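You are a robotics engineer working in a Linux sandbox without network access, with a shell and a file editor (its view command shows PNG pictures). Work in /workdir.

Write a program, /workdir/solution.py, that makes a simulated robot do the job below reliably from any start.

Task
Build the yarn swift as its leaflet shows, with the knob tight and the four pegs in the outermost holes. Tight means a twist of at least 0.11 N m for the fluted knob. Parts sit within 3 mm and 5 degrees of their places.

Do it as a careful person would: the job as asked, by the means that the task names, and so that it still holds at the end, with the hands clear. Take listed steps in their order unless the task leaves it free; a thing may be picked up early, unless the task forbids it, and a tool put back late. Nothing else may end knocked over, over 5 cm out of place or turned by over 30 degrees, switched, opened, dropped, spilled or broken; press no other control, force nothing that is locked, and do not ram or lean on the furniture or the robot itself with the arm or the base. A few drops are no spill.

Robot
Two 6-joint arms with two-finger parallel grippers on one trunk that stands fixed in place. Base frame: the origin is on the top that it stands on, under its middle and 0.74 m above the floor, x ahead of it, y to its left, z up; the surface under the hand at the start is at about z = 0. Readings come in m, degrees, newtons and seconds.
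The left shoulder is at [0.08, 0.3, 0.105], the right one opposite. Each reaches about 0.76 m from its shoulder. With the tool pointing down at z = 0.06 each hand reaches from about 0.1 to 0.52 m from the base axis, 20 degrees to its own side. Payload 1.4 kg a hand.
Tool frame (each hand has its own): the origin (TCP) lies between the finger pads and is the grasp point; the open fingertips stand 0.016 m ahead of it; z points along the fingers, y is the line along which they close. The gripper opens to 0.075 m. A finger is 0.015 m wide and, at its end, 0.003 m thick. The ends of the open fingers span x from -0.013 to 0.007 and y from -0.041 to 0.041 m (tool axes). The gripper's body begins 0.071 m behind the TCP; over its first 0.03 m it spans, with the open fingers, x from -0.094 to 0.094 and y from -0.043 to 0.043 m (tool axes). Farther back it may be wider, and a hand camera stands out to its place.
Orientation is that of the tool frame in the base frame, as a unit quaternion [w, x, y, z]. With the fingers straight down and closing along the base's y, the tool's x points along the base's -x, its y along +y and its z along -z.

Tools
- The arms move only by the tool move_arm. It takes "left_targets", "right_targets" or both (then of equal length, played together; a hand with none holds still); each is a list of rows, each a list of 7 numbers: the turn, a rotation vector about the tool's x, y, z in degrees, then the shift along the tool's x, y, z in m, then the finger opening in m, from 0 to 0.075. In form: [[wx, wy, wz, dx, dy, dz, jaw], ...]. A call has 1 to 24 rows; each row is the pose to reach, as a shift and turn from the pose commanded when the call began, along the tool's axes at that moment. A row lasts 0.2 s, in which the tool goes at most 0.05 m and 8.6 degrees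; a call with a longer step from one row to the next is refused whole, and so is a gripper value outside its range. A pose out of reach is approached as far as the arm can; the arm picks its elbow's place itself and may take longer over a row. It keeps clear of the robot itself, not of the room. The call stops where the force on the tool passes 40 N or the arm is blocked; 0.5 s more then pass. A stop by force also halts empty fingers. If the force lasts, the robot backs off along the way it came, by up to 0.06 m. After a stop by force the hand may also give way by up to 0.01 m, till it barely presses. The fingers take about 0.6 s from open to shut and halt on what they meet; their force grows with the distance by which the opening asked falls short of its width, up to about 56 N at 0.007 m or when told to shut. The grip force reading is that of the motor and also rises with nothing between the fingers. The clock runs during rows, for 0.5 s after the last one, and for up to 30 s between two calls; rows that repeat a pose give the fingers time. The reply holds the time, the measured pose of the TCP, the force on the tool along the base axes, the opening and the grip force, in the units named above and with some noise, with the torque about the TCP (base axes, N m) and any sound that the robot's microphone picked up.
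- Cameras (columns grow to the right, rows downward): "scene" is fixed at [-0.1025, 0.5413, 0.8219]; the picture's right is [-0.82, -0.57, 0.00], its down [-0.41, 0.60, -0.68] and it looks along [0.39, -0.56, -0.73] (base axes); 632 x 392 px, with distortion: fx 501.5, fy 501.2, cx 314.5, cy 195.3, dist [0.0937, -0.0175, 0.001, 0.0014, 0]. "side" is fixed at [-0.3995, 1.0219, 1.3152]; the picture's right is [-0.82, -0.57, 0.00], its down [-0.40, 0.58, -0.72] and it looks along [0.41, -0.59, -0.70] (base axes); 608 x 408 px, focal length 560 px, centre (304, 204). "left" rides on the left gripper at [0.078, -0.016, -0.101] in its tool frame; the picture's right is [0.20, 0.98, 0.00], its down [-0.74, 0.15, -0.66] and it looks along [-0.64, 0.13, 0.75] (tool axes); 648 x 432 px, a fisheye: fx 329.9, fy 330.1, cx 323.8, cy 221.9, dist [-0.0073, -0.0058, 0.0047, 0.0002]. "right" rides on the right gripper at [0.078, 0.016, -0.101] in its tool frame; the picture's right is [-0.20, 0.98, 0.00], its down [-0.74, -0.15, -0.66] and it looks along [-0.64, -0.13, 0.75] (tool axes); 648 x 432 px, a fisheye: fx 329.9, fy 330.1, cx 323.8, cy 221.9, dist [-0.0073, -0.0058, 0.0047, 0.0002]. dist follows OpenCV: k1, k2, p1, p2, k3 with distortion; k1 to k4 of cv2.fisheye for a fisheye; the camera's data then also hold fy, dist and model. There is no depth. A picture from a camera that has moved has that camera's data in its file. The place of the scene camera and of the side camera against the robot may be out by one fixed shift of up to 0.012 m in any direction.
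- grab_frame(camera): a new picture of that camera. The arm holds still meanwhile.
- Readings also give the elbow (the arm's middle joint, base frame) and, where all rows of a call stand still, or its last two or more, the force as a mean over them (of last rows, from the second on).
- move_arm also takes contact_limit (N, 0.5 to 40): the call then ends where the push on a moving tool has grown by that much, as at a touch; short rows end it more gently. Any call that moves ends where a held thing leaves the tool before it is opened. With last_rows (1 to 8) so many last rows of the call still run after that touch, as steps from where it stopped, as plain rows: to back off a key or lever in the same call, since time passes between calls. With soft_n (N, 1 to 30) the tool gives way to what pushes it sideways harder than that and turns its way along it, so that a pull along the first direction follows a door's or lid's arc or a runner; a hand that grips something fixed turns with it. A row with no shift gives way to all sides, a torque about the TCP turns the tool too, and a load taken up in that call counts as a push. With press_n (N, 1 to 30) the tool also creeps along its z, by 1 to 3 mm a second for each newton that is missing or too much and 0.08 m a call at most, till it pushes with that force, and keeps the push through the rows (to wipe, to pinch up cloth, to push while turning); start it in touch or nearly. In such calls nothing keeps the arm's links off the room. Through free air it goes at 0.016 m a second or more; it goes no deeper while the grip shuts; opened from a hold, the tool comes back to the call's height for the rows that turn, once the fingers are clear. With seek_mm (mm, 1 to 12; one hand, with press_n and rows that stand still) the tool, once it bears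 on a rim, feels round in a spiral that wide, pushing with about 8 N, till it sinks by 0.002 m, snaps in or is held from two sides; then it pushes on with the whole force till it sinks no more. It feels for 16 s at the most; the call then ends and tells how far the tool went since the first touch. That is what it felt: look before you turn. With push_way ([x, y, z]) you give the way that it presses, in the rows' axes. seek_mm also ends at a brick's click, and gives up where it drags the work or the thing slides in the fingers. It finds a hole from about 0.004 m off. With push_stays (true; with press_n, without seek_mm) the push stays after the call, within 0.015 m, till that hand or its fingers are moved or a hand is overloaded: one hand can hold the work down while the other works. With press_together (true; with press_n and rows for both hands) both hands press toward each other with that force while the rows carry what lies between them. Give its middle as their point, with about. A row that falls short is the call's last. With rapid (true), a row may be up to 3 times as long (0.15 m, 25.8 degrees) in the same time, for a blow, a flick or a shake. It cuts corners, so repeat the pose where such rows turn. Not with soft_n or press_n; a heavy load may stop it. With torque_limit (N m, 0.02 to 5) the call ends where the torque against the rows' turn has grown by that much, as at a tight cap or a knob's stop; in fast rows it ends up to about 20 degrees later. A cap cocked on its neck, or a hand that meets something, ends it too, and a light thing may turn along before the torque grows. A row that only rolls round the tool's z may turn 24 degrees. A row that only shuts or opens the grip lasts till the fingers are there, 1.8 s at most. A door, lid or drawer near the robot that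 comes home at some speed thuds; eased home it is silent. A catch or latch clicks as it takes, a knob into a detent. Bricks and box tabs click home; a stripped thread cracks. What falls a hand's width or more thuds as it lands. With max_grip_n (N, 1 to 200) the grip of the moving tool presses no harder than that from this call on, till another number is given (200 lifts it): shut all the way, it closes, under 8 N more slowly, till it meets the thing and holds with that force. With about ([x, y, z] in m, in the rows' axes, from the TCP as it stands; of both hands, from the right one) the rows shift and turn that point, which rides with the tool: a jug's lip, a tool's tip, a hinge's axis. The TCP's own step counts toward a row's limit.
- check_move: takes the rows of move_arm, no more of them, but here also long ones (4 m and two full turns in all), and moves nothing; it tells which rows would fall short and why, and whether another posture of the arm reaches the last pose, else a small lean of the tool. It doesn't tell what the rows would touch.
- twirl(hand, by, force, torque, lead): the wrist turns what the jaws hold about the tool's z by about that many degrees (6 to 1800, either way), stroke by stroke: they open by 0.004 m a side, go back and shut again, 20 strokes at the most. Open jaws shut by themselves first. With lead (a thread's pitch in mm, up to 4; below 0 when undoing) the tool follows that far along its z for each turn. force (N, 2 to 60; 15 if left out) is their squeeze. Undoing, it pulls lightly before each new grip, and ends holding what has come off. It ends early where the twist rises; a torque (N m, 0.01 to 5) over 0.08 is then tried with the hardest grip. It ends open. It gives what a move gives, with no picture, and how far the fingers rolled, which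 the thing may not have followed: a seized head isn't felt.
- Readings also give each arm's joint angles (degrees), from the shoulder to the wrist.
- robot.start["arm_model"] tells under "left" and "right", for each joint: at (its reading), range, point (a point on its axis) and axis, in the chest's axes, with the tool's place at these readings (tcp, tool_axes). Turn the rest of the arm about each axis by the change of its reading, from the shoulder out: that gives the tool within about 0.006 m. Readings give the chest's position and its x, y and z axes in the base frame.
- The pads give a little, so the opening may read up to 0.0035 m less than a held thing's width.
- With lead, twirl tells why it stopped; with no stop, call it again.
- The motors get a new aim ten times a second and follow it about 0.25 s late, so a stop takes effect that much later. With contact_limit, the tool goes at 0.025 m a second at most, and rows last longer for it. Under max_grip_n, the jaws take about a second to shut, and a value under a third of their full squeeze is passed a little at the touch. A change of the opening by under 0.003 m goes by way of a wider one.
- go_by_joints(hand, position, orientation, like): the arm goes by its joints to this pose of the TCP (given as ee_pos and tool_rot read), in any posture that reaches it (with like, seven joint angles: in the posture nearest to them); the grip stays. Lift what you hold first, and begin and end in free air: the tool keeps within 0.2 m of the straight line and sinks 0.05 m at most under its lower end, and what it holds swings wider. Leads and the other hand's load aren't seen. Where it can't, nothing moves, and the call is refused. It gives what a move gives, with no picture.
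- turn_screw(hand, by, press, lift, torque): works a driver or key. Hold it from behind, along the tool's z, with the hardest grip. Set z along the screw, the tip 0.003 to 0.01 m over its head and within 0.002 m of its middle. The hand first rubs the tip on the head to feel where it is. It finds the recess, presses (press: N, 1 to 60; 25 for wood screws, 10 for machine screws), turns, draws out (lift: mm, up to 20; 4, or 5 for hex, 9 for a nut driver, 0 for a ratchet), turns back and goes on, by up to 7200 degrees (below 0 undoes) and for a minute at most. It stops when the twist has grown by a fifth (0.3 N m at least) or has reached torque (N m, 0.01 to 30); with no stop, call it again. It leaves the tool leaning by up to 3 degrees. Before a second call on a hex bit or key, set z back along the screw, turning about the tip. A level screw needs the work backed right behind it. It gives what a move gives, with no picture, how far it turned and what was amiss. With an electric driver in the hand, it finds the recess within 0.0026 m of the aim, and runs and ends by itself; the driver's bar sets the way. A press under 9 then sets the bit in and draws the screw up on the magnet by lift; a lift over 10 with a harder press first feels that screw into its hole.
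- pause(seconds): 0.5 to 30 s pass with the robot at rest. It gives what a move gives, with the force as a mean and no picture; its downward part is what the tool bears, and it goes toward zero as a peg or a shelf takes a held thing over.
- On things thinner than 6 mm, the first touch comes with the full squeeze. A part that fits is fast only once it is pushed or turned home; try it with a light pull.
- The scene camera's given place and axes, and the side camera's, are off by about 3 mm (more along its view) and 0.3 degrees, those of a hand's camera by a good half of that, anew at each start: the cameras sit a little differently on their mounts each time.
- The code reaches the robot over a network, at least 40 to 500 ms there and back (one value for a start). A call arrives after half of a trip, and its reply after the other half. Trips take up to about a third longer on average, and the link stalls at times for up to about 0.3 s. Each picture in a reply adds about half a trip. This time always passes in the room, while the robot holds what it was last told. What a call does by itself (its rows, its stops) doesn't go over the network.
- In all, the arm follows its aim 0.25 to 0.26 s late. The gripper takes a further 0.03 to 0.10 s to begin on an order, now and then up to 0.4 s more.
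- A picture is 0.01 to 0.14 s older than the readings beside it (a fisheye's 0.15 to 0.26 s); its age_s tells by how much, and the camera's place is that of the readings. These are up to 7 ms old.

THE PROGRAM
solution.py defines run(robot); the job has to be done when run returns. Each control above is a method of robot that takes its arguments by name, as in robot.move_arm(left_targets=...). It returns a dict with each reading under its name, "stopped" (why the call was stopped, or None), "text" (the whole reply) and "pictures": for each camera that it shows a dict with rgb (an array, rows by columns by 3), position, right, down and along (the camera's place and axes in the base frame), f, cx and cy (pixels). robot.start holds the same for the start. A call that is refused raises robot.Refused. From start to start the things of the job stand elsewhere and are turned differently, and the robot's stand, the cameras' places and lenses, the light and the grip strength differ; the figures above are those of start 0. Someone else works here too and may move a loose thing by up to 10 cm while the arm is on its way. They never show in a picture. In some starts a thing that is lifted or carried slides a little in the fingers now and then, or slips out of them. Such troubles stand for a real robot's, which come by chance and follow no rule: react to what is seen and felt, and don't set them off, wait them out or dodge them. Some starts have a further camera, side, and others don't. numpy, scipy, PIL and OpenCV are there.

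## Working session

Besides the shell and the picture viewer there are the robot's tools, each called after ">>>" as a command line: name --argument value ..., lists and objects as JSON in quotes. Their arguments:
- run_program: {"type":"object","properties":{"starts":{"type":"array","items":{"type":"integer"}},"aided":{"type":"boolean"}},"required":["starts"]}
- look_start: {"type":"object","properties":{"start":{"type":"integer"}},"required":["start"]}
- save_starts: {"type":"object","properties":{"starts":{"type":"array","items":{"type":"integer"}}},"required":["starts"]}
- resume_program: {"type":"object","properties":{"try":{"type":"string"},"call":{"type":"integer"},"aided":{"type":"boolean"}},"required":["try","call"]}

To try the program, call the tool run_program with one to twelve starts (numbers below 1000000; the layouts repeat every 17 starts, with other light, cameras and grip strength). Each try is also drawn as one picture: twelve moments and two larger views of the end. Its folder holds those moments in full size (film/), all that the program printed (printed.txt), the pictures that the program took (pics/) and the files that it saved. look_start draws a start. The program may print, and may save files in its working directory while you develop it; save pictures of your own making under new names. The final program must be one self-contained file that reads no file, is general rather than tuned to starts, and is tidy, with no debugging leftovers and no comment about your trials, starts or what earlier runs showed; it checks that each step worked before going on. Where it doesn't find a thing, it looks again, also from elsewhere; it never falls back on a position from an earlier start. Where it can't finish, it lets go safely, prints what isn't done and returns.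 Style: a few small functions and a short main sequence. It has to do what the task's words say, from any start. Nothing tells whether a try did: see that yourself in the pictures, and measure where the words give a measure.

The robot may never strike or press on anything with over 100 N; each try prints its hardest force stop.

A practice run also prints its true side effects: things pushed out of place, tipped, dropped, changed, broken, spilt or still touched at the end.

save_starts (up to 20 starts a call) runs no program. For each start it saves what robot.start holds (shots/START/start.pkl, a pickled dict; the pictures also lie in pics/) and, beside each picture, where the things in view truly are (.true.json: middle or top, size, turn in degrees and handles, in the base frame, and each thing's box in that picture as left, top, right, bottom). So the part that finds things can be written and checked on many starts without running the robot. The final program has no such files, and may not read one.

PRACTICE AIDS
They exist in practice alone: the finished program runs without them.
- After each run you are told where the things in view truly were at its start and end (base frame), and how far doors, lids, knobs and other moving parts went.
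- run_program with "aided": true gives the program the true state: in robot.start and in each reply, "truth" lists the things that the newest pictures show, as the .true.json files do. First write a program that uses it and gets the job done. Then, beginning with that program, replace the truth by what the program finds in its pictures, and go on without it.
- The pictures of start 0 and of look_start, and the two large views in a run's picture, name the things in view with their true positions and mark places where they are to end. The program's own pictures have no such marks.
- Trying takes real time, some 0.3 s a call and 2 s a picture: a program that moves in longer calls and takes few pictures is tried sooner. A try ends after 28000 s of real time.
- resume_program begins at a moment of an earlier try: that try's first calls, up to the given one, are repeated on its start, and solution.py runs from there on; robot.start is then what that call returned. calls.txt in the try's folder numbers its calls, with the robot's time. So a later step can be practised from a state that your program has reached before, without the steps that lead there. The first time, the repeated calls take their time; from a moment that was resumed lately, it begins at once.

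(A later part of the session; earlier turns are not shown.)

>>> run_program --starts '[34,35,36,37,38,39,40,43,48,49]' --aided true

```text
start 34: the program ran to its end; ended at 747 s after 367 calls; force stops 11, the hardest at 60 N; side effects: swift leaflet is still touched; picture: runs/020_start34/film.png
truly, at the start (base frame, m): swift foot middle [0.279, -0.151, 0.045], turned 93.0 degrees; thick spacer middle [0.135, -0.175, 0.011], turned -39.0 degrees; nylon washer middle [0.151, -0.067, 0.004], turned 127.0 degrees; lower swift arm middle [0.444, 0.27, 0.01], turned 180.0 degrees; upper swift arm middle [0.389, -0.4, 0.01], turned -168.0 degrees; swift peg middle [0.124, 0.064, 0.072], turned -92.0 degrees; swift peg middle [0.169, 0.063, 0.072], turned -92.0 degrees; swift peg middle [0.214, 0.062, 0.072], turned -92.0 degrees; swift peg middle [0.259, 0.06, 0.072], turned -92.0 degrees; fluted knob middle [0.437, -0.215, 0.013], turned -81.0 degrees; tulip bloom middle [0.35, 0.4, 0.02], turned -90.0 degrees; tulip bloom middle [0.4, 0.475, 0.02], turned -90.0 degrees; tulip bloom middle [0.25, 0.4, 0.02], turned -90.0 degrees; tulip bloom middle [0.3, 0.475, 0.02], turned -90.0 degrees; tulip bloom middle [0.2, 0.475, 0.02], turned -90.0 degrees; leaflet middle [0.601, -0.067, 0.133], turned -90.0 degrees
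truly, at the end (base frame, m): swift foot middle [0.233, -0.042, 0.045], turned 109.0 degrees; thick spacer middle [0.233, -0.042, 0.037], turned -27.0 degrees; nylon washer middle [0.138, -0.065, 0.004], turned 128.0 degrees; lower swift arm middle [0.232, -0.041, 0.058], turned 75.0 degrees; upper swift arm middle [0.387, 0.044, 0.01], turned 79.0 degrees; swift peg middle [0.049, 0.063, 0.072], turned -77.0 degrees; swift peg middle [0.094, 0.062, 0.072], turned -100.0 degrees; swift peg middle [0.139, 0.063, 0.072], turned -169.0 degrees; swift peg middle [0.177, 0.055, 0.072], turned -105.0 degrees; fluted knob middle [0.175, -0.467, 0.013], turned -132.0 degrees; tulip bloom middle [0.2, 0.475, 0.02], turned -90.0 degrees; tulip bloom middle [0.3, 0.475, 0.02], turned -90.0 degrees; leaflet middle [0.316, -0.488, 0.133], turned -92.0 degrees; tulip bloom middle [0.35, 0.4, 0.02], turned -90.0 degrees; tulip bloom middle [0.4, 0.475, 0.02], turned -90.0 degrees; soil pad middle [0.195, 0.7, 0.026], turned -90.0 degrees
e on the tool passed its limit at 56 N (the readings are from after the stop); the commanded pose is now the measured one; trying again
163 the right arm was stopped: stopped in row 12 (right hand): the force on the tool passed its limit at 42 N (the readings are from after the stop); the commanded pose is now the measured one; trying again
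164 the right arm was stopped: stopped in row 11 (right hand): the force on the tool passed its limit at 42 N (the readings are from after the stop); the commanded pose is now the measured one; trying again
195 the foot is not as it was; trying again
246 the upper arm does not come in line with its place; trying again
297 the upper arm does not come in line with its place; trying again
348 the upper arm does not come in line with its place; trying again
351 the right arm was stopped: stopped in row 10 (right hand): the force on the tool passed its limit at 47 N (the readings are from after the stop); the commanded pose is now the measured one; trying again
352 the right arm was stopped: stopped in row 7 (right hand): the arm was blocked (hand on something outside); the commanded pose is now the measured one; trying again
353 the right arm was stopped: stopped in row 9 (right hand): the arm was blocked (hand on something outside); the commanded pose is now the measured one; trying again
354 the right arm was stopped: stopped in row 15 (right hand): the arm was blocked (hand on something outside); the commanded pose is now the measured one; trying again
355 the right arm was stopped: stopped in row 7 (right hand): the force on the tool passed its limit at 41 N (the readings are from after the stop); the commanded pose is now the measured one; trying again
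355 Stopped, because the upper arm could not be put in its place. Not done: the upper arm, the washer, the knob, tightening the knob, the pegs.
356 the right arm was stopped: stopped in row 7 (right hand): the force on the tool passed its limit at 45 N (the readings are from after the stop); the commanded pose is now the measured one; trying again
357 the right arm was stopped: stopped in row 6 (right hand): the force on the tool passed its limit at 40 N (the readings are from after the stop); the commanded pose is now the measured one; trying again
367 The right hand is not clear, because the right arm was stopped: stopped in row 11 (right hand): the arm was blocked (hand on something outside); the commanded pose is now the measured one.
367 calls 367 sim 747 real 1756

start 35: the program ran to its end; ended at 560 s after 344 calls; force stops 0; side effects: none; picture: runs/020_start35/film.png
truly, at the start (base frame, m): swift foot middle [0.409, -0.296, 0.045], turned -7.0 degrees; thick spacer middle [0.169, -0.431, 0.011], turned 58.0 degrees; nylon washer middle [0.29, -0.471, 0.004], turned -108.0 degrees; lower swift arm middle [0.308, -0.024, 0.01], turned 2.0 degrees; upper swift arm middle [0.227, -0.532, 0.01], turned 179.0 degrees; swift peg middle [0.182, -0.151, 0.072], turned -89.0 degrees; swift peg middle [0.227, -0.15, 0.072], turned -89.0 degrees; swift peg middle [0.272, -0.15, 0.072], turned -89.0 degrees; swift peg middle [0.317, -0.149, 0.072], turned -89.0 degrees; fluted knob middle [0.279, -0.343, 0.013], turned 45.0 degrees; tulip bloom middle [0.35, 0.225, 0.02], turned -90.0 degrees; tulip bloom middle [0.45, 0.225, 0.02], turned -90.0 degrees; tulip bloom middle [0.4, 0.15, 0.02], turned -90.0 degrees; clay planter middle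 [0.37, 0.45, 0.023], turned -90.0 degrees; tulip bloom middle [0.25, 0.225, 0.02], turned -90.0 degrees; tulip bloom middle [0.3, 0.15, 0.02], turned -90.0 degrees
truly, at the end (base frame, m): swift foot middle [0.373, -0.358, 0.045], turned -93.0 degrees; thick spacer middle [0.373, -0.357, 0.037], turned 31.0 degrees; nylon washer middle [0.29, -0.471, 0.004], turned -108.0 degrees; lower swift arm middle [0.373, -0.357, 0.058], turned 37.0 degrees; upper swift arm middle [0.439, -0.08, 0.01], turned 180.0 degrees; swift peg middle [0.182, -0.151, 0.072], turned -89.0 degrees; swift peg middle [0.227, -0.15, 0.072], turned -89.0 degrees; swift peg middle [0.272, -0.15, 0.072], turned -89.0 degrees; swift peg middle [0.317, -0.149, 0.072], turned -89.0 degrees; fluted knob middle [0.273, -0.344, 0.015], turned 64.0 degrees; soil pad middle [0.245, 0.45, 0.026], turned -90.0 degrees; crochet toadstool middle [0.235, 0.675, 0.04], turned -90.0 degrees; clay planter middle [0.37, 0.45, 0.023], turned -90.0 degrees; tulip stem middle [0.276, 0.673, 0.074], turned -90.0 degrees; tulip bloom middle [0.25, 0.225, 0.02], turned -90.0 degrees; tulip stem middle [0.321, 0.674, 0.074], turned -90.0 degrees
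97 the lower arm does not go down; trying again
106 the lower arm does not go down; trying again
114 the lower arm does not go down; trying again
147 the upper arm does not go down; trying again
158 the upper arm does not go down; trying again
168 the upper arm does not go down; trying again
177 the upper arm does not go down; trying again
209 the upper arm does not go down; trying again
220 the upper arm does not go down; trying again
231 the upper arm does not go down; trying again
244 the upper arm does not go down; trying again
257 the upper arm is not as it was; trying again
281 the upper arm does not go down; trying again
291 the upper arm does not go down; trying again
304 the upper arm does not go down; trying again
313 the upper arm does not go down; trying again
334 Stopped, because the upper arm could not be put in its place. Not done: the upper arm, the washer, the knob, tightening the knob, the pegs.
344 calls 344 sim 560 real 1236

start 36: the program ran to its end; ended at 745 s after 270 calls; force stops 0; side effects: none; picture: runs/020_start36/film.png
truly, at the start (base frame, m): swift foot middle [0.408, -0.046, 0.045], turned -117.0 degrees; thick spacer middle [0.399, -0.2, 0.011], turned -107.0 degrees; nylon washer middle [0.325, -0.215, 0.004], turned 68.0 degrees; lower swift arm middle [0.364, 0.295, 0.01], turned -3.0 degrees; upper swift arm middle [0.375, -0.319, 0.01], turned 173.0 degrees; swift peg middle [0.247, 0.167, 0.072], turned -104.0 degrees; swift peg middle [0.291, 0.156, 0.072], turned -104.0 degrees; swift peg middle [0.334, 0.145, 0.072], turned -104.0 degrees; swift peg middle [0.378, 0.134, 0.072], turned -104.0 degrees; fluted knob middle [0.26, 0.022, 0.013], turned 84.0 degrees; tulip bloom middle [0.4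, 0.45, 0.02], turned -90.0 degrees; peg block middle [0.313, 0.151, 0.012], turned -104.0 degrees; tulip bloom middle [0.3, 0.45, 0.02], turned -90.0 degrees; tulip bloom middle [0.35, 0.525, 0.02], turned -90.0 degrees; tulip bloom middle [0.45, 0.525, 0.02], turned -90.0 degrees; tulip bloom middle [0.25, 0.525, 0.02], turned -90.0 degrees
truly, at the end (base frame, m): swift foot middle [0.317, -0.093, 0.045], turned -123.0 degrees; thick spacer middle [0.317, -0.093, 0.037], turned -113.0 degrees; nylon washer middle [0.325, -0.215, 0.004], turned 68.0 degrees; lower swift arm middle [0.41, 0.32, 0.01], turned -15.0 degrees; upper swift arm middle [0.375, -0.319, 0.01], turned 173.0 degrees; swift peg middle [0.247, 0.167, 0.072], turned -104.0 degrees; swift peg middle [0.291, 0.156, 0.072], turned -104.0 degrees; swift peg middle [0.334, 0.145, 0.072], turned -104.0 degrees; swift peg middle [0.378, 0.134, 0.072], turned -104.0 degrees; fluted knob middle [0.26, 0.022, 0.013], turned 84.0 degrees; tulip bloom middle [0.25, 0.525, 0.02], turned -90.0 degrees; tulip bloom middle [0.3, 0.45, 0.02], turned -90.0 degrees; tulip bloom middle [0.35, 0.525, 0.02], turned -90.0 degrees; tulip bloom middle [0.4, 0.45, 0.02], turned -90.0 degrees; tulip bloom middle [0.45, 0.525, 0.02], turned -90.0 degrees; peg block middle [0.313, 0.151, 0.012], turned -104.0 degrees
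91 the lower arm does not lie well in the hand; trying again
99 the lower arm does not lie well in the hand; trying again
107 the lower arm does not lie well in the hand; trying again
115 the lower arm does not go down; trying again
143 the lower arm does not go down; trying again
150 the lower arm does not go down; trying again
160 the lower arm does not go down; trying again
169 the lower arm does not go down; trying again
197 the lower arm does not go down; trying again
205 the lower arm does not go down; trying again
223 the left arm was stopped: stopped in row 6 (left hand): the held thing left the tool; the commanded pose is now the measured one; trying again
249 the lower arm does not go down; trying again
259 the lower arm does not go down; trying again
260 Stopped, because the lower arm could not be put in its place. Not done: the lower arm, the upper arm, the washer, the knob, tightening the knob, the pegs.
270 calls 270 sim 745 real 1788

start 37: the program ran to its end; ended at 1250 s after 664 calls; force stops 0; side effects: none; picture: runs/020_start37/film.png
truly, at the start (base frame, m): swift foot middle [0.346, 0.014, 0.045], turned 105.0 degrees; thick spacer middle [0.164, -0.011, 0.011], turned 8.0 degrees; nylon washer middle [0.156, 0.152, 0.004], turned -91.0 degrees; lower swift arm middle [0.5, 0.386, 0.01], turned -167.0 degrees; upper swift arm middle [0.356, -0.223, 0.01], turned -2.0 degrees; swift peg middle [0.235, 0.161, 0.072], turned -76.0 degrees; swift peg middle [0.279, 0.172, 0.072], turned -76.0 degrees; swift peg middle [0.323, 0.183, 0.072], turned -76.0 degrees; swift peg middle [0.366, 0.193, 0.072], turned -76.0 degrees; fluted knob middle [0.497, 0.27, 0.013], turned -127.0 degrees; peg block middle [0.301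, 0.177, 0.012], turned -76.0 degrees; tulip bloom middle [0.4, 0.55, 0.02], turned -90.0 degrees; tulip bloom middle [0.3, 0.55, 0.02], turned -90.0 degrees; leaflet middle [0.644, 0.08, 0.133], turned -90.0 degrees; tulip bloom middle [0.35, 0.625, 0.02], turned -90.0 degrees; tulip bloom middle [0.45, 0.625, 0.02], turned -90.0 degrees
truly, at the end (base frame, m): swift foot middle [0.36, 0.0, 0.045], turned 112.0 degrees; thick spacer middle [0.36, -0.001, 0.037], turned 15.0 degrees; nylon washer middle [0.359, 0.0, 0.072], turned 178.0 degrees; lower swift arm middle [0.36, -0.001, 0.058], turned 139.0 degrees; upper swift arm middle [0.36, -0.001, 0.058], turned 48.0 degrees; swift peg middle [0.235, 0.161, 0.072], turned -76.0 degrees; swift peg middle [0.279, 0.172, 0.072], turned -76.0 degrees; swift peg middle [0.39, 0.146, 0.009], turned 113.0 degrees; swift peg middle [0.208, 0.13, 0.115], turned -85.0 degrees; fluted knob middle [0.36, 0.0, 0.09], turned -135.0 degrees; tulip bloom middle [0.3, 0.55, 0.02], turned -90.0 degrees; tulip bloom middle [0.25, 0.625, 0.02], turned -90.0 degrees; tulip bloom middle [0.35, 0.625, 0.02], turned -90.0 degrees; tulip bloom middle [0.4, 0.55, 0.02], turned -90.0 degrees; peg block middle [0.301, 0.177, 0.012], turned -76.0 degrees; tulip bloom middle [0.45, 0.625, 0.02], turned -90.0 degrees
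49 the spacer does not go down; trying again
108 the lower arm does not go down; trying again
144 the upper arm does not go down; trying again
161 the upper arm does not go down; trying again
420 the peg does not come in line with its place; trying again
453 the peg does not go down; trying again
483 the peg does not go down; trying again
523 the peg does not sit in its place; trying again
531 the grip on the peg is 0 mm wide; trying again
540 the grip on the peg is 0 mm wide; trying again
551 the grip on the peg is 0 mm wide; trying again
561 the grip on the peg is 0 mm wide; trying again
570 the grip on the peg is 0 mm wide; trying again
579 the grip on the peg is 0 mm wide; trying again
588 the grip on the peg is 0 mm wide; trying again
597 the grip on the peg is 0 mm wide; trying again
606 the grip on the peg is 0 mm wide; trying again
615 the grip on the peg is 0 mm wide; trying again
625 the grip on the peg is 0 mm wide; trying again
635 the grip on the peg is 0 mm wide; trying again
644 the grip on the peg is 0 mm wide; trying again
653 the grip on the peg is 0 mm wide; trying again
661 the grip on the peg is 0 mm wide; trying again
663 Stopped, because the peg could not be put in its place. Not done: the pegs.
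664 calls 664 sim 1250 real 2420

start 38: the program ran to its end; ended at 1327 s after 743 calls; force stops 0; side effects: none; picture: runs/020_start38/film.png
truly, at the start (base frame, m): swift foot middle [0.297, 0.186, 0.045], turned -17.0 degrees; thick spacer middle [0.194, 0.029, 0.011], turned 165.0 degrees; nylon washer middle [0.329, 0.05, 0.004], turned -93.0 degrees; lower swift arm middle [0.484, 0.338, 0.01], turned 94.0 degrees; upper swift arm middle [0.28, -0.103, 0.01], turned 4.0 degrees; swift peg middle [0.266, 0.394, 0.072], turned -95.0 degrees; swift peg middle [0.311, 0.39, 0.072], turned -95.0 degrees; swift peg middle [0.356, 0.386, 0.072], turned -95.0 degrees; swift peg middle [0.401, 0.382, 0.072], turned -95.0 degrees; fluted knob middle [0.431, -0.207, 0.013], turned 115.0 degrees; tulip bloom middle [0.25, 0.725, 0.02], turned -90.0 degrees; tulip bloom middle [0.3, 0.65, 0.02], turned -90.0 degrees; tulip bloom middle [0.35, 0.725, 0.02], turned -90.0 degrees; tulip bloom middle [0.4, 0.65, 0.02], turned -90.0 degrees; tulip bloom middle [0.45, 0.725, 0.02], turned -90.0 degrees; peg block middle [0.333, 0.388, 0.012], turned -95.0 degrees
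truly, at the end (base frame, m): swift foot middle [0.297, 0.187, 0.045], turned -18.0 degrees; thick spacer middle [0.297, 0.187, 0.037], turned 164.0 degrees; nylon washer middle [0.297, 0.187, 0.072], turned -18.0 degrees; lower swift arm middle [0.297, 0.187, 0.058], turned 119.0 degrees; upper swift arm middle [0.297, 0.187, 0.058], turned 29.0 degrees; swift peg middle [0.121, 0.09, 0.116], turned -167.0 degrees; swift peg middle [0.471, 0.284, 0.116], turned -121.0 degrees; swift peg middle [0.198, 0.361, 0.116], turned -76.0 degrees; swift peg middle [0.395, 0.013, 0.116], turned -105.0 degrees; fluted knob middle [0.297, 0.187, 0.09], turned 132.0 degrees; peg block middle [0.333, 0.388, 0.012], turned -95.0 degrees; tulip bloom middle [0.3, 0.65, 0.02], turned -90.0 degrees; tulip bloom middle [0.25, 0.725, 0.02], turned -90.0 degrees; tulip bloom middle [0.4, 0.65, 0.02], turned -90.0 degrees; tulip bloom middle [0.35, 0.725, 0.02], turned -90.0 degrees
102 the upper arm does not go down; trying again
114 the upper arm does not go down; trying again
130 the upper arm does not go down; trying again
143 the upper arm does not go down; trying again
174 the upper arm does not go down; trying again
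187 the upper arm does not go down; trying again
197 the upper arm does not go down; trying again
484 the peg does not go down; trying again
500 the peg does not go down; trying again
508 the peg does not go down; trying again
531 the peg does not go down; trying again
542 the peg does not go down; trying again
561 the peg does not go down; trying again
571 a pose is out of the left arm's reach; trying again
622 the peg does not go down; trying again
636 the peg does not go down; trying again
662 the peg does not go down; trying again
671 the peg does not go down; trying again
742 The yarn swift is built.
743 calls 743 sim 1327 real 2673

start 39: the program ran to its end; ended at 491 s after 115 calls; force stops 0; side effects: none; picture: runs/020_start39/film.png
truly, at the start (base frame, m): swift foot middle [0.261, -0.03, 0.045], turned -18.0 degrees; thick spacer middle [0.415, -0.093, 0.011], turned 52.0 degrees; nylon washer middle [0.483, -0.123, 0.004], turned 105.0 degrees; lower swift arm middle [0.139, 0.237, 0.01], turned 45.0 degrees; upper swift arm middle [0.488, -0.244, 0.01], turned 51.0 degrees; swift peg middle [0.138, 0.065, 0.072], turned -36.0 degrees; swift peg middle [0.165, 0.101, 0.072], turned -36.0 degrees; swift peg middle [0.192, 0.137, 0.072], turned -36.0 degrees; swift peg middle [0.218, 0.173, 0.072], turned -36.0 degrees; fluted knob middle [0.365, -0.225, 0.013], turned 35.0 degrees; leaflet middle [0.492, 0.157, 0.133], turned -38.0 degrees; peg block middle [0.178, 0.119, 0.012], turned -36.0 degrees; tulip bloom middle [0.0, 0.354, 0.02], turned -45.0 degrees; tulip bloom middle [-0.018, 0.442, 0.02], turned -45.0 degrees; tulip bloom middle [-0.071, 0.283, 0.02], turned -45.0 degrees; tulip bloom middle [-0.088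, 0.371, 0.02], turned -45.0 degrees
truly, at the end (base frame, m): swift foot middle [0.261, -0.03, 0.045], turned -18.0 degrees; thick spacer middle [0.261, -0.031, 0.037], turned 52.0 degrees; nylon washer middle [0.483, -0.123, 0.004], turned 105.0 degrees; lower swift arm middle [0.139, 0.237, 0.01], turned 45.0 degrees; upper swift arm middle [0.488, -0.244, 0.01], turned 51.0 degrees; swift peg middle [0.138, 0.065, 0.072], turned -36.0 degrees; swift peg middle [0.165, 0.101, 0.072], turned -36.0 degrees; swift peg middle [0.192, 0.137, 0.072], turned -36.0 degrees; swift peg middle [0.218, 0.173, 0.072], turned -36.0 degrees; fluted knob middle [0.365, -0.225, 0.013], turned 35.0 degrees; tulip bloom middle [-0.018, 0.442, 0.02], turned -45.0 degrees; tulip bloom middle [0.0, 0.354, 0.02], turned -45.0 degrees; tulip bloom middle [-0.088, 0.371, 0.02], turned -45.0 degrees; tulip bloom middle [-0.071, 0.283, 0.02], turned -45.0 degrees; leaflet middle [-0.05, 0.727, 0.133], turned -45.0 degrees; peg block middle [0.178, 0.119, 0.012], turned -36.0 degrees
56 the left arm was stopped: stopped in row 8 (left hand): the arm was blocked (arm near the robot's body); the commanded pose is now the measured one; trying again
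58 the left arm was stopped: left hand out of reach, approached as far as the arm can; trying again
61 the left arm was stopped: left hand out of reach, approached as far as the arm can; trying again
64 the left arm was stopped: left hand out of reach, approached as far as the arm can; trying again
67 the left arm was stopped: left hand out of reach, approached as far as the arm can; trying again
70 the left arm was stopped: left hand out of reach, approached as far as the arm can; trying again
73 the left arm was stopped: left hand out of reach, approached as far as the arm can; trying again
76 the left arm was stopped: left hand out of reach, approached as far as the arm can; trying again
79 the left arm was stopped: left hand out of reach, approached as far as the arm can; trying again
82 the left arm was stopped: left hand out of reach, approached as far as the arm can; trying again
85 the left arm was stopped: left hand out of reach, approached as far as the arm can; trying again
88 the left arm was stopped: left hand out of reach, approached as far as the arm can; trying again
91 the left arm was stopped: left hand out of reach, approached as far as the arm can; trying again
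94 the left arm was stopped: left hand out of reach, approached as far as the arm can; trying again
97 the left arm was stopped: left hand out of reach, approached as far as the arm can; trying again
100 the left arm was stopped: left hand out of reach, approached as far as the arm can; trying again
103 the left arm was stopped: left hand out of reach, approached as far as the arm can; trying again
106 the left arm was stopped: left hand out of reach, approached as far as the arm can; trying again
109 the left arm was stopped: left hand out of reach, approached as far as the arm can; trying again
112 the left arm was stopped: left hand out of reach, approached as far as the arm can; trying again
114 Stopped, because the lower arm could not be put in its place. Not done: the lower arm, the upper arm, the washer, the knob, tightening the knob, the pegs.
115 calls 115 sim 491 real 1158

start 40: the program ran to its end; ended at 1341 s after 610 calls; force stops 0; side effects: none; picture: runs/020_start40/film.png
truly, at the start (base frame, m): swift foot middle [0.4, 0.031, 0.045], turned 44.0 degrees; thick spacer middle [0.232, 0.11, 0.011], turned -73.0 degrees; nylon washer middle [0.4, -0.23, 0.004], turned 154.0 degrees; lower swift arm middle [0.384, 0.338, 0.01], turned -178.0 degrees; upper swift arm middle [0.25, -0.137, 0.01], turned 4.0 degrees; swift peg middle [0.363, 0.195, 0.072], turned -88.0 degrees; swift peg middle [0.407, 0.197, 0.072], turned -88.0 degrees; swift peg middle [0.452, 0.198, 0.072], turned -88.0 degrees; swift peg middle [0.497, 0.2, 0.072], turned -88.0 degrees; fluted knob middle [0.18, -0.063, 0.013], turned -167.0 degrees; peg block middle [0.43, 0.197, 0.012], turned -88.0 degrees; tulip bloom middle [0.4, 0.55, 0.02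], turned -90.0 degrees; tulip bloom middle [0.3, 0.55, 0.02], turned -90.0 degrees; leaflet middle [0.643, 0.057, 0.133], turned -90.0 degrees; tulip bloom middle [0.35, 0.625, 0.02], turned -90.0 degrees; tulip bloom middle [0.45, 0.625, 0.02], turned -90.0 degrees
truly, at the end (base frame, m): swift foot middle [0.372, 0.001, 0.045], turned 43.0 degrees; thick spacer middle [0.373, 0.002, 0.037], turned -74.0 degrees; nylon washer middle [0.372, 0.001, 0.072], turned 150.0 degrees; lower swift arm middle [0.372, 0.002, 0.058], turned 137.0 degrees; upper swift arm middle [0.372, 0.002, 0.058], turned 47.0 degrees; swift peg middle [0.508, 0.149, 0.116], turned -27.0 degrees; swift peg middle [0.237, -0.145, 0.116], turned -118.0 degrees; swift peg middle [0.518, -0.135, 0.116], turned -88.0 degrees; swift peg middle [0.227, 0.138, 0.116], turned -89.0 degrees; fluted knob middle [0.372, 0.001, 0.09], turned -165.0 degrees; tulip bloom middle [0.3, 0.55, 0.02], turned -90.0 degrees; tulip bloom middle [0.25, 0.625, 0.02], turned -90.0 degrees; tulip bloom middle [0.35, 0.625, 0.02], turned -90.0 degrees; tulip bloom middle [0.4, 0.55, 0.02], turned -90.0 degrees; tulip bloom middle [0.45, 0.625, 0.02], turned -90.0 degrees; peg block middle [0.43, 0.198, 0.012], turned -88.0 degrees
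96 the lower arm does not go down; trying again
105 the lower arm does not go down; trying again
113 the lower arm does not go down; trying again
150 the upper arm does not go down; trying again
165 the upper arm does not go down; trying again
182 the upper arm does not go down; trying again
198 the upper arm does not go down; trying again
solution.py:171: RuntimeWarning: invalid value encountered in divide
  seen = (self.vertices - eye) @ np.array([right, np.cross(ahead, right) / norm(ahead), ahead]).T
solution.py:172: RuntimeWarning: invalid value encountered in divide
  hull = cv2.convexHull(np.float32(1000 * seen[:, :2] / seen[:, 2:]), returnPoints=False)
453 the peg does not go down; trying again
466 the peg does not go down; trying again
483 the peg does not go down; trying again
609 The yarn swift is built.
610 calls 610 sim 1341 real 2707

start 43: the program ran to its end; ended at 752 s after 408 calls; force stops 0; side effects: none; picture: runs/020_start43/film.png
truly, at the start (base frame, m): swift foot middle [0.384, 0.199, 0.045], turned -97.0 degrees; thick spacer middle [0.165, 0.17, 0.011], turned -151.0 degrees; nylon washer middle [0.316, 0.022, 0.004], turned 84.0 degrees; lower swift arm middle [0.45, 0.531, 0.01], turned 12.0 degrees; upper swift arm middle [0.256, -0.139, 0.01], turned -18.0 degrees; swift peg middle [0.332, 0.372, 0.072], turned -99.0 degrees; swift peg middle [0.376, 0.365, 0.072], turned -99.0 degrees; swift peg middle [0.421, 0.358, 0.072], turned -99.0 degrees; swift peg middle [0.465, 0.351, 0.072], turned -99.0 degrees; fluted knob middle [0.222, 0.267, 0.013], turned -161.0 degrees; tulip bloom middle [0.3, 0.65, 0.02], turned -90.0 degrees; tulip bloom middle [0.25, 0.725, 0.02], turned -90.0 degrees; tulip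 bloom middle [0.35, 0.725, 0.02], turned -90.0 degrees; tulip bloom middle [0.4, 0.65, 0.02], turned -90.0 degrees; tulip bloom middle [0.45, 0.725, 0.02], turned -90.0 degrees; soil pad middle [0.245, 0.95, 0.026], turned -90.0 degrees
truly, at the end (base frame, m): swift foot middle [0.348, 0.215, 0.045], turned -91.0 degrees; thick spacer middle [0.347, 0.215, 0.037], turned -146.0 degrees; nylon washer middle [0.316, 0.022, 0.004], turned 84.0 degrees; lower swift arm middle [0.347, 0.215, 0.058], turned 35.0 degrees; upper swift arm middle [0.282, -0.161, 0.01], turned -60.0 degrees; swift peg middle [0.332, 0.372, 0.072], turned -99.0 degrees; swift peg middle [0.376, 0.365, 0.072], turned -99.0 degrees; swift peg middle [0.421, 0.358, 0.072], turned -99.0 degrees; swift peg middle [0.465, 0.351, 0.072], turned -99.0 degrees; fluted knob middle [0.222, 0.267, 0.013], turned -161.0 degrees; tulip bloom middle [0.3, 0.65, 0.02], turned -90.0 degrees; peg block middle [0.399, 0.361, 0.012], turned -99.0 degrees; tulip bloom middle [0.4, 0.65, 0.02], turned -90.0 degrees; tulip bloom middle [0.45, 0.725, 0.02], turned -90.0 degrees
94 the lower arm does not go down; trying again
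136 the upper arm does not go down; trying again
153 the upper arm does not go down; trying again
168 the upper arm does not go down; trying again
182 the upper arm does not go down; trying again
219 the upper arm does not go down; trying again
235 the upper arm does not go down; trying again
251 the upper arm does not go down; trying again
270 the upper arm does not go down; trying again
307 the upper arm does not go down; trying again
324 the upper arm does not go down; trying again
341 the upper arm does not come in line with its place; trying again
358 the upper arm does not go down; trying again
396 the upper arm does not go down; trying again
397 Stopped, because the upper arm could not be put in its place. Not done: the upper arm, the washer, the knob, tightening the knob, the pegs.
408 calls 408 sim 752 real 1673

start 48: the program ran to its end; ended at 635 s after 222 calls; force stops 0; side effects: none; picture: runs/020_start48/film.png
truly, at the start (base frame, m): swift foot middle [0.327, -0.169, 0.045], turned -79.0 degrees; thick spacer middle [0.175, -0.193, 0.011], turned 64.0 degrees; nylon washer middle [0.446, -0.333, 0.004], turned -169.0 degrees; lower swift arm middle [0.357, 0.14, 0.01], turned -1.0 degrees; upper swift arm middle [0.435, -0.492, 0.01], turned -168.0 degrees; swift peg middle [0.119, 0.002, 0.072], turned -100.0 degrees; swift peg middle [0.163, -0.006, 0.072], turned -100.0 degrees; swift peg middle [0.207, -0.014, 0.072], turned -100.0 degrees; swift peg middle [0.251, -0.022, 0.072], turned -100.0 degrees; fluted knob middle [0.332, -0.328, 0.013], turned 163.0 degrees; tulip bloom middle [0.35, 0.3, 0.02], turned -90.0 degrees; tulip bloom middle [0.4, 0.375, 0.02], turned -90.0 degrees; tulip bloom middle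 [0.3, 0.375, 0.02], turned -90.0 degrees; tulip bloom middle [0.25, 0.3, 0.02], turned -90.0 degrees; tulip bloom middle [0.2, 0.375, 0.02], turned -90.0 degrees; leaflet middle [0.603, -0.17, 0.133], turned -90.0 degrees
truly, at the end (base frame, m): swift foot middle [0.327, -0.169, 0.045], turned -79.0 degrees; thick spacer middle [0.326, -0.169, 0.037], turned 66.0 degrees; nylon washer middle [0.446, -0.333, 0.004], turned -169.0 degrees; lower swift arm middle [0.439, 0.241, 0.01], turned 15.0 degrees; upper swift arm middle [0.435, -0.492, 0.01], turned -168.0 degrees; swift peg middle [0.119, 0.002, 0.072], turned -100.0 degrees; swift peg middle [0.163, -0.006, 0.072], turned -100.0 degrees; swift peg middle [0.207, -0.014, 0.072], turned -100.0 degrees; swift peg middle [0.251, -0.022, 0.072], turned -100.0 degrees; fluted knob middle [0.332, -0.328, 0.013], turned 163.0 degrees; tulip bloom middle [0.2, 0.375, 0.02], turned -90.0 degrees; soil pad middle [0.195, 0.6, 0.026], turned -90.0 degrees; tulip bloom middle [0.3, 0.375, 0.02], turned -90.0 degrees; tulip bloom middle [0.25, 0.3, 0.02], turned -90.0 degrees; clay planter middle [0.32, 0.6, 0.023], turned -90.0 degrees; tulip bloom middle [0.35, 0.3, 0.02], turned -90.0 degrees
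61 the right arm was stopped: stopped in row 1 (right hand): the held thing left the tool; the commanded pose is now the measured one; trying again
89 the lower arm does not go down; trying again
98 the lower arm does not go down; trying again
105 the lower arm does not go down; trying again
112 the lower arm does not go down; trying again
142 the lower arm does not lie well in the hand; trying again
145 the lower arm does not lie well in the hand; trying again
148 the lower arm does not lie well in the hand; trying again
156 the lower arm does not go down; trying again
176 the lower arm does not lie well in the hand; trying again
179 the lower arm does not lie well in the hand; trying again
182 the lower arm does not lie well in the hand; trying again
185 the lower arm does not lie well in the hand; trying again
199 the lower arm is not as it was; trying again
213 Stopped, because the lower arm could not be put in its place. Not done: the lower arm, the upper arm, the washer, the knob, tightening the knob, the pegs.
222 calls 222 sim 635 real 1537

start 49: the program ran to its end; ended at 941 s after 482 calls; force stops 0; side effects: none; picture: runs/020_start49/film.png
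truly, at the start (base frame, m): swift foot middle [0.185, 0.145, 0.045], turned 7.0 degrees; thick spacer middle [0.126, -0.016, 0.011], turned -162.0 degrees; nylon washer middle [0.283, -0.002, 0.004], turned 9.0 degrees; lower swift arm middle [0.314, 0.492, 0.01], turned -5.0 degrees; upper swift arm middle [0.483, -0.152, 0.01], turned -177.0 degrees; swift peg middle [0.356, 0.253, 0.072], turned -65.0 degrees; swift peg middle [0.397, 0.273, 0.072], turned -65.0 degrees; swift peg middle [0.437, 0.292, 0.072], turned -65.0 degrees; swift peg middle [0.478, 0.311, 0.072], turned -65.0 degrees; fluted knob middle [0.405, 0.091, 0.013], turned -126.0 degrees; tulip bloom middle [0.3, 0.65, 0.02], turned -90.0 degrees; tulip bloom middle [0.25, 0.725, 0.02], turned -90.0 degrees; tulip bloom middle [0.4, 0.65, 0.02], turned -90.0 degrees; tulip bloom middle [0.35, 0.725, 0.02], turned -90.0 degrees; peg block middle [0.417, 0.282, 0.012], turned -65.0 degrees; tulip bloom middle [0.45, 0.725, 0.02], turned -90.0 degrees
truly, at the end (base frame, m): swift foot middle [0.185, 0.15, 0.045], turned 1.0 degrees; thick spacer middle [0.185, 0.15, 0.037], turned -154.0 degrees; nylon washer middle [0.185, 0.15, 0.072], turned 7.0 degrees; lower swift arm middle [0.184, 0.15, 0.058], turned -6.0 degrees; upper swift arm middle [0.184, 0.15, 0.058], turned -96.0 degrees; swift peg middle [0.383, 0.128, 0.116], turned -66.0 degrees; swift peg middle [0.206, 0.349, 0.116], turned -20.0 degrees; swift peg middle [0.162, -0.048, 0.116], turned -111.0 degrees; swift peg middle [-0.014, 0.173, 0.116], turned -172.0 degrees; fluted knob middle [0.185, 0.15, 0.09], turned -140.0 degrees; tulip bloom middle [0.3, 0.65, 0.02], turned -90.0 degrees; tulip bloom middle [0.25, 0.725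, 0.02], turned -90.0 degrees; peg block middle [0.416, 0.282, 0.012], turned -65.0 degrees; tulip bloom middle [0.4, 0.65, 0.02], turned -90.0 degrees; tulip bloom middle [0.35, 0.725, 0.02], turned -90.0 degrees; tulip bloom middle [0.45, 0.725, 0.02], turned -90.0 degrees
103 the upper arm does not go down; trying again
114 the upper arm does not go down; trying again
129 the upper arm does not go down; trying again
145 the upper arm does not go down; trying again
220 the knob does not sit in its place; trying again
384 the peg does not come in line with its place; trying again
481 The yarn swift is built.
482 calls 482 sim 941 real 1822
```

```bash
cd /workdir/runs; show(){ awk -v a=$2 -v b=$3 '$1>=a && $1<=b' 020_start$1/trace.txt | sed -E 's/ (foo|blo|spa|was|kno|peg)[0-9]+\/[0-9]+//g; s/ w [0-9.]+//' | cut -c1-${4:-230}; }; show 35 80 114 | grep -v "settle"; echo; show 35 135 158 | grep -v settle
```

```text
 85   157 r pick>set_jaw 3 tcp [339.1 -22.9 16.5] lag [-0.0 -0.2 -0.2 0.2 -0.1 0.1] miss [-1.0 -0.1 -0.5] 
 87   158   LOOK pick low*86/84 guess 0 0.97 inhand [34.0 0.4 9.9] lower arm err [-0.4 -1.1 0.4] tilt 0.8/1 yaw -0.2
 87   158 === PUT lower arm right [373.7 -359.0 48.2] posture [-6.82 0.34 0.06 42.60 9.90 -0.11]
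 88   167 r put>travel 19 tcp [446.5 -295.3 107.3] lag [0.3 -0.6 -0.4 0.1 0.3 0.1] miss [-2.1 -2.7 -4.1] 
 89   171 r put>travel 18 tcp [435.0 -376.2 146.1] lag [0.1 -0.4 -0.8 0.5 0.1 -0.1] miss [-1.7 -0.5 -4.2] 
 90   175 r put>travel 18 tcp [397.1 -339.9 121.6] lag [0.0 -0.2 -0.5 0.3 0.1 -0.2] miss [-1.8 -0.1 -1.3] 
 91   175   LOOK put>align low*85/84 upp100/53 guess 45 0.84 inhand [34.0 0.4 13.5] off [-1.0 2.2 54.3] lower arm err [-0.4 -2.0 0.6] tilt 3.3/4 yaw 0.1 foot err [0.0 -0.7 0.3] tilt 0.2/0
 94   185   LOOK put>align low*88/84 upp100/53 guess 0 0.98 inhand [34.0 0.3 13.7] off [0.2 0.3 44.5] lower arm err [-1.0 -1.1 0.9] tilt 0.2/0 yaw 0.2 foot err [-0.0 -0.4 0.4] tilt 0.2/0
 95   187 r put>lower 4 tcp [398.9 -339.2 98.7] lag [0.3 -0.1 -0.6 0.4 -0.5 0.1] miss [-0.5 0.3 0.1] 
 96   187   LOOK put>lower low*89/84 upp100/53 guess 0 0.99 inhand [33.9 0.3 13.6] off [0.2 0.2 33.6] lower arm err [-0.8 -1.2 1.1] tilt 0.3/0 yaw 0.2 foot err [-0.0 -0.5 0.5] tilt 0.2/0
 97   189 r put>lower 4 tcp [399.1 -338.6 95.2] lag [-0.0 0.4 0.6 -0.9 -0.1 0.2] miss [-0.3 1.2 8.4] 
 97   189 !!! the lower arm does not go down; trying again
 98   191 r recover>rise 6 tcp [399.5 -336.8 130.9] lag [0.0 -0.2 -0.7 0.7 -0.4 0.1] miss [0.2 1.8 -1.0] 
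 98   191 === PUT lower arm right [373.0 -358.5 48.5] posture [-6.68 0.34 0.07 42.74 6.04 0.26]
 99   192 r put>travel 3 tcp [400.1 -337.8 123.7] lag [-0.1 0.1 -0.8 0.9 -0.2 -0.0] miss [0.8 2.0 0.2] 
100   192   LOOK put>align low*85/84 upp100/53 guess 0 0.96 inhand [33.9 0.3 13.7] off [3.1 1.6 58.0] lower arm err [-0.5 -1.7 0.5] tilt 0.3/0 yaw 0.3 foot err [-0.3 -0.8 0.5] tilt 0.2/0
103   195   LOOK put>align low*89/84 upp100/53 guess 0 0.99 inhand [34.0 0.3 13.7] off [0.2 -0.0 44.9] lower arm err [-0.7 -1.7 0.5] tilt 0.3/0 yaw -0.2 foot err [-0.1 -0.7 0.5] tilt 0.2/0
104   197 r put>lower 4 tcp [400.4 -340.1 98.5] lag [-0.0 -0.2 -0.6 0.9 -0.1 -0.0] miss [1.0 0.1 -0.1] 
105   197   LOOK put>lower low*85/84 upp100/53 guess 0 0.96 inhand [33.9 0.3 13.6] off [0.5 -1.2 32.7] lower arm err [-0.7 -1.3 0.3] tilt 0.3/0 yaw -0.4 foot err [-0.0 -0.6 0.6] tilt 0.2/0
106   198 r put>lower 4 tcp [400.3 -340.6 95.3] lag [0.0 0.4 0.5 -0.4 0.0 -0.1] miss [0.9 -0.6 8.4] 
106   198 !!! the lower arm does not go down; trying again
107   200 r recover>rise 6 tcp [400.1 -340.8 134.2] lag [0.1 -0.1 -0.6 0.5 -0.3 0.2] miss [-0.4 -0.2 0.6] 
107   200 === PUT lower arm right [373.0 -358.6 48.6] posture [-6.72 0.34 0.07 42.64 5.99 0.39]
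108   201 r put>travel 3 tcp [400.3 -340.2 125.4] lag [0.1 -0.3 0.0 0.2 -0.2 -0.1] miss [0.9 -0.2 1.7] 
109   201   LOOK put>align low*85/84 upp100/53 guess 0 0.95 inhand [34.0 0.3 13.7] off [0.8 -0.5 59.6] lower arm err [-0.9 -1.6 0.2] tilt 0.2/0 yaw -0.4 foot err [-0.1 -0.6 0.6] tilt 0.2/0
111   203   LOOK put>align low*86/84 upp100/53 guess 0 0.96 inhand [34.0 0.3 13.7] off [0.1 0.1 45.1] lower arm err [-1.0 -1.5 0.8] tilt 0.6/1 yaw -0.4 foot err [-0.2 -0.6 0.6] tilt 0.2/0
112   205 r put>lower 4 tcp [399.4 -340.1 97.8] lag [0.1 -0.3 -0.6 0.7 -0.3 -0.0] miss [0.3 -0.4 -1.1] 
113   205   LOOK put>lower low*87/84 upp100/53 guess 0 0.98 inhand [33.8 0.2 13.6] off [0.6 -0.3 31.8] lower arm err [-0.2 -1.6 0.5] tilt 0.4/0 yaw -0.0 foot err [-0.1 -0.7 0.7] tilt 0.2/0
114   207 r put>lower 4 tcp [399.7 -340.1 94.6] lag [0.1 0.1 0.8 -0.7 -0.2 -0.2] miss [0.6 -0.2 7.6] 
114   207 !!! the lower arm does not go down; trying again

135   234 r pick>set_jaw 3 tcp [256.8 -532.0 16.4] lag [0.0 0.2 -0.5 0.4 0.0 -0.1] miss [-0.8 0.6 -0.9] 
137   236   LOOK pick low87/144 upp*91/72 guess 0 1.01 inhand [31.4 -0.0 16.0] upper arm err [-1.9 -0.1 0.3] tilt 0.9/0 yaw 0.0
137   236 === PUT upper arm right [371.5 -356.8 47.6] posture [-13.97 0.34 0.06 -39.72 0.14 0.05]
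138   242 r put>travel 18 tcp [391.3 -384.7 116.8] lag [0.2 -0.7 -0.2 0.7 0.3 0.4] miss [1.5 -2.7 -5.1] 
139   242   LOOK put>align low99/116 upp*82/76 guess 45 0.91 inhand [31.5 0.0 15.4] off [-3.2 0.6 52.6] upper arm err [-1.5 0.6 0.2] tilt 0.2/0 yaw 0.0 lower arm err [-1.9 0.4 -0.4] tilt 0.2/0 yaw -0.2
144   254   LOOK put>align low99/117 upp*86/72 guess 0 0.96 inhand [31.7 0.0 15.2] off [0.3 -0.4 46.8] upper arm err [-2.0 1.5 0.4] tilt 0.3/1 yaw -0.2 lower arm err [-1.8 0.7 -0.4] tilt 0.5/0 yaw -0.2
145   257 r put>lower 4 tcp [389.7 -380.3 98.8] lag [-0.1 -0.9 0.2 0.3 0.5 -0.0] miss [-0.1 1.4 2.4] 
146   257   LOOK put>lower low99/118 upp*91/72 guess 0 1.01 inhand [31.7 0.1 15.1] off [1.7 -0.5 35.6] upper arm err [-1.7 1.7 1.1] tilt 0.3/1 yaw -0.2 lower arm err [-1.9 0.7 -0.4] tilt 0.6/0 yaw -0.2
147   259 r put>lower 5 tcp [389.3 -380.1 95.5] lag [0.1 0.2 1.3 -1.0 0.2 0.1] miss [-0.5 1.5 13.3] 
147   259 !!! the upper arm does not go down; trying again
148   261 r recover>rise 6 tcp [388.1 -379.3 132.4] lag [0.0 -0.7 -0.5 0.8 0.7 -0.1] miss [-1.2 0.7 0.1] 
148   261 === PUT upper arm right [371.2 -356.4 47.6] posture [-13.90 0.34 0.06 -39.57 1.16 0.09]
149   262 r put>travel 3 tcp [388.0 -380.1 126.3] lag [-0.0 0.1 -0.4 0.6 0.6 -0.1] miss [-1.8 1.5 5.1] 
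150   262   LOOK put>align low99/125 upp*86/72 guess 0 0.96 inhand [31.8 0.1 15.0] off [2.6 0.0 62.9] upper arm err [-1.8 1.3 1.3] tilt 1.2/2 yaw -0.2 lower arm err [-1.5 0.6 -0.5] tilt 0.8/0 yaw -0.3
154   267   LOOK put>align low99/117 upp*89/72 guess 0 0.99 inhand [31.8 0.1 14.9] off [0.4 0.5 45.9] upper arm err [-1.7 1.2 1.4] tilt 1.0/2 yaw -0.2 lower arm err [-1.7 0.6 -0.5] tilt 0.7/0 yaw -0.3
155   269 r put>lower 4 tcp [390.3 -382.8 95.7] lag [-0.1 -0.2 -0.4 0.8 0.7 0.0] miss [0.4 -0.9 -0.4] 
156   269   LOOK put>lower low99/120 upp*100/72 guess 0 1.09 inhand [31.9 0.1 14.9] off [-0.0 0.2 32.6] upper arm err [-1.8 0.4 1.0] tilt 1.0/2 yaw -0.3 lower arm err [-1.4 0.1 -0.6] tilt 0.7/0 yaw -0.4
157   272 r put>lower 4 tcp [390.4 -382.8 82.2] lag [-0.2 0.1 -0.6 1.0 0.6 0.1] miss [0.2 -0.3 0.3] 
158   273 r put>lower 4 tcp [390.6 -383.0 74.7] lag [-0.1 0.4 0.5 -0.3 0.6 0.0] miss [0.3 -0.5 6.8] 
158   273 !!! the upper arm does not go down; trying again
```

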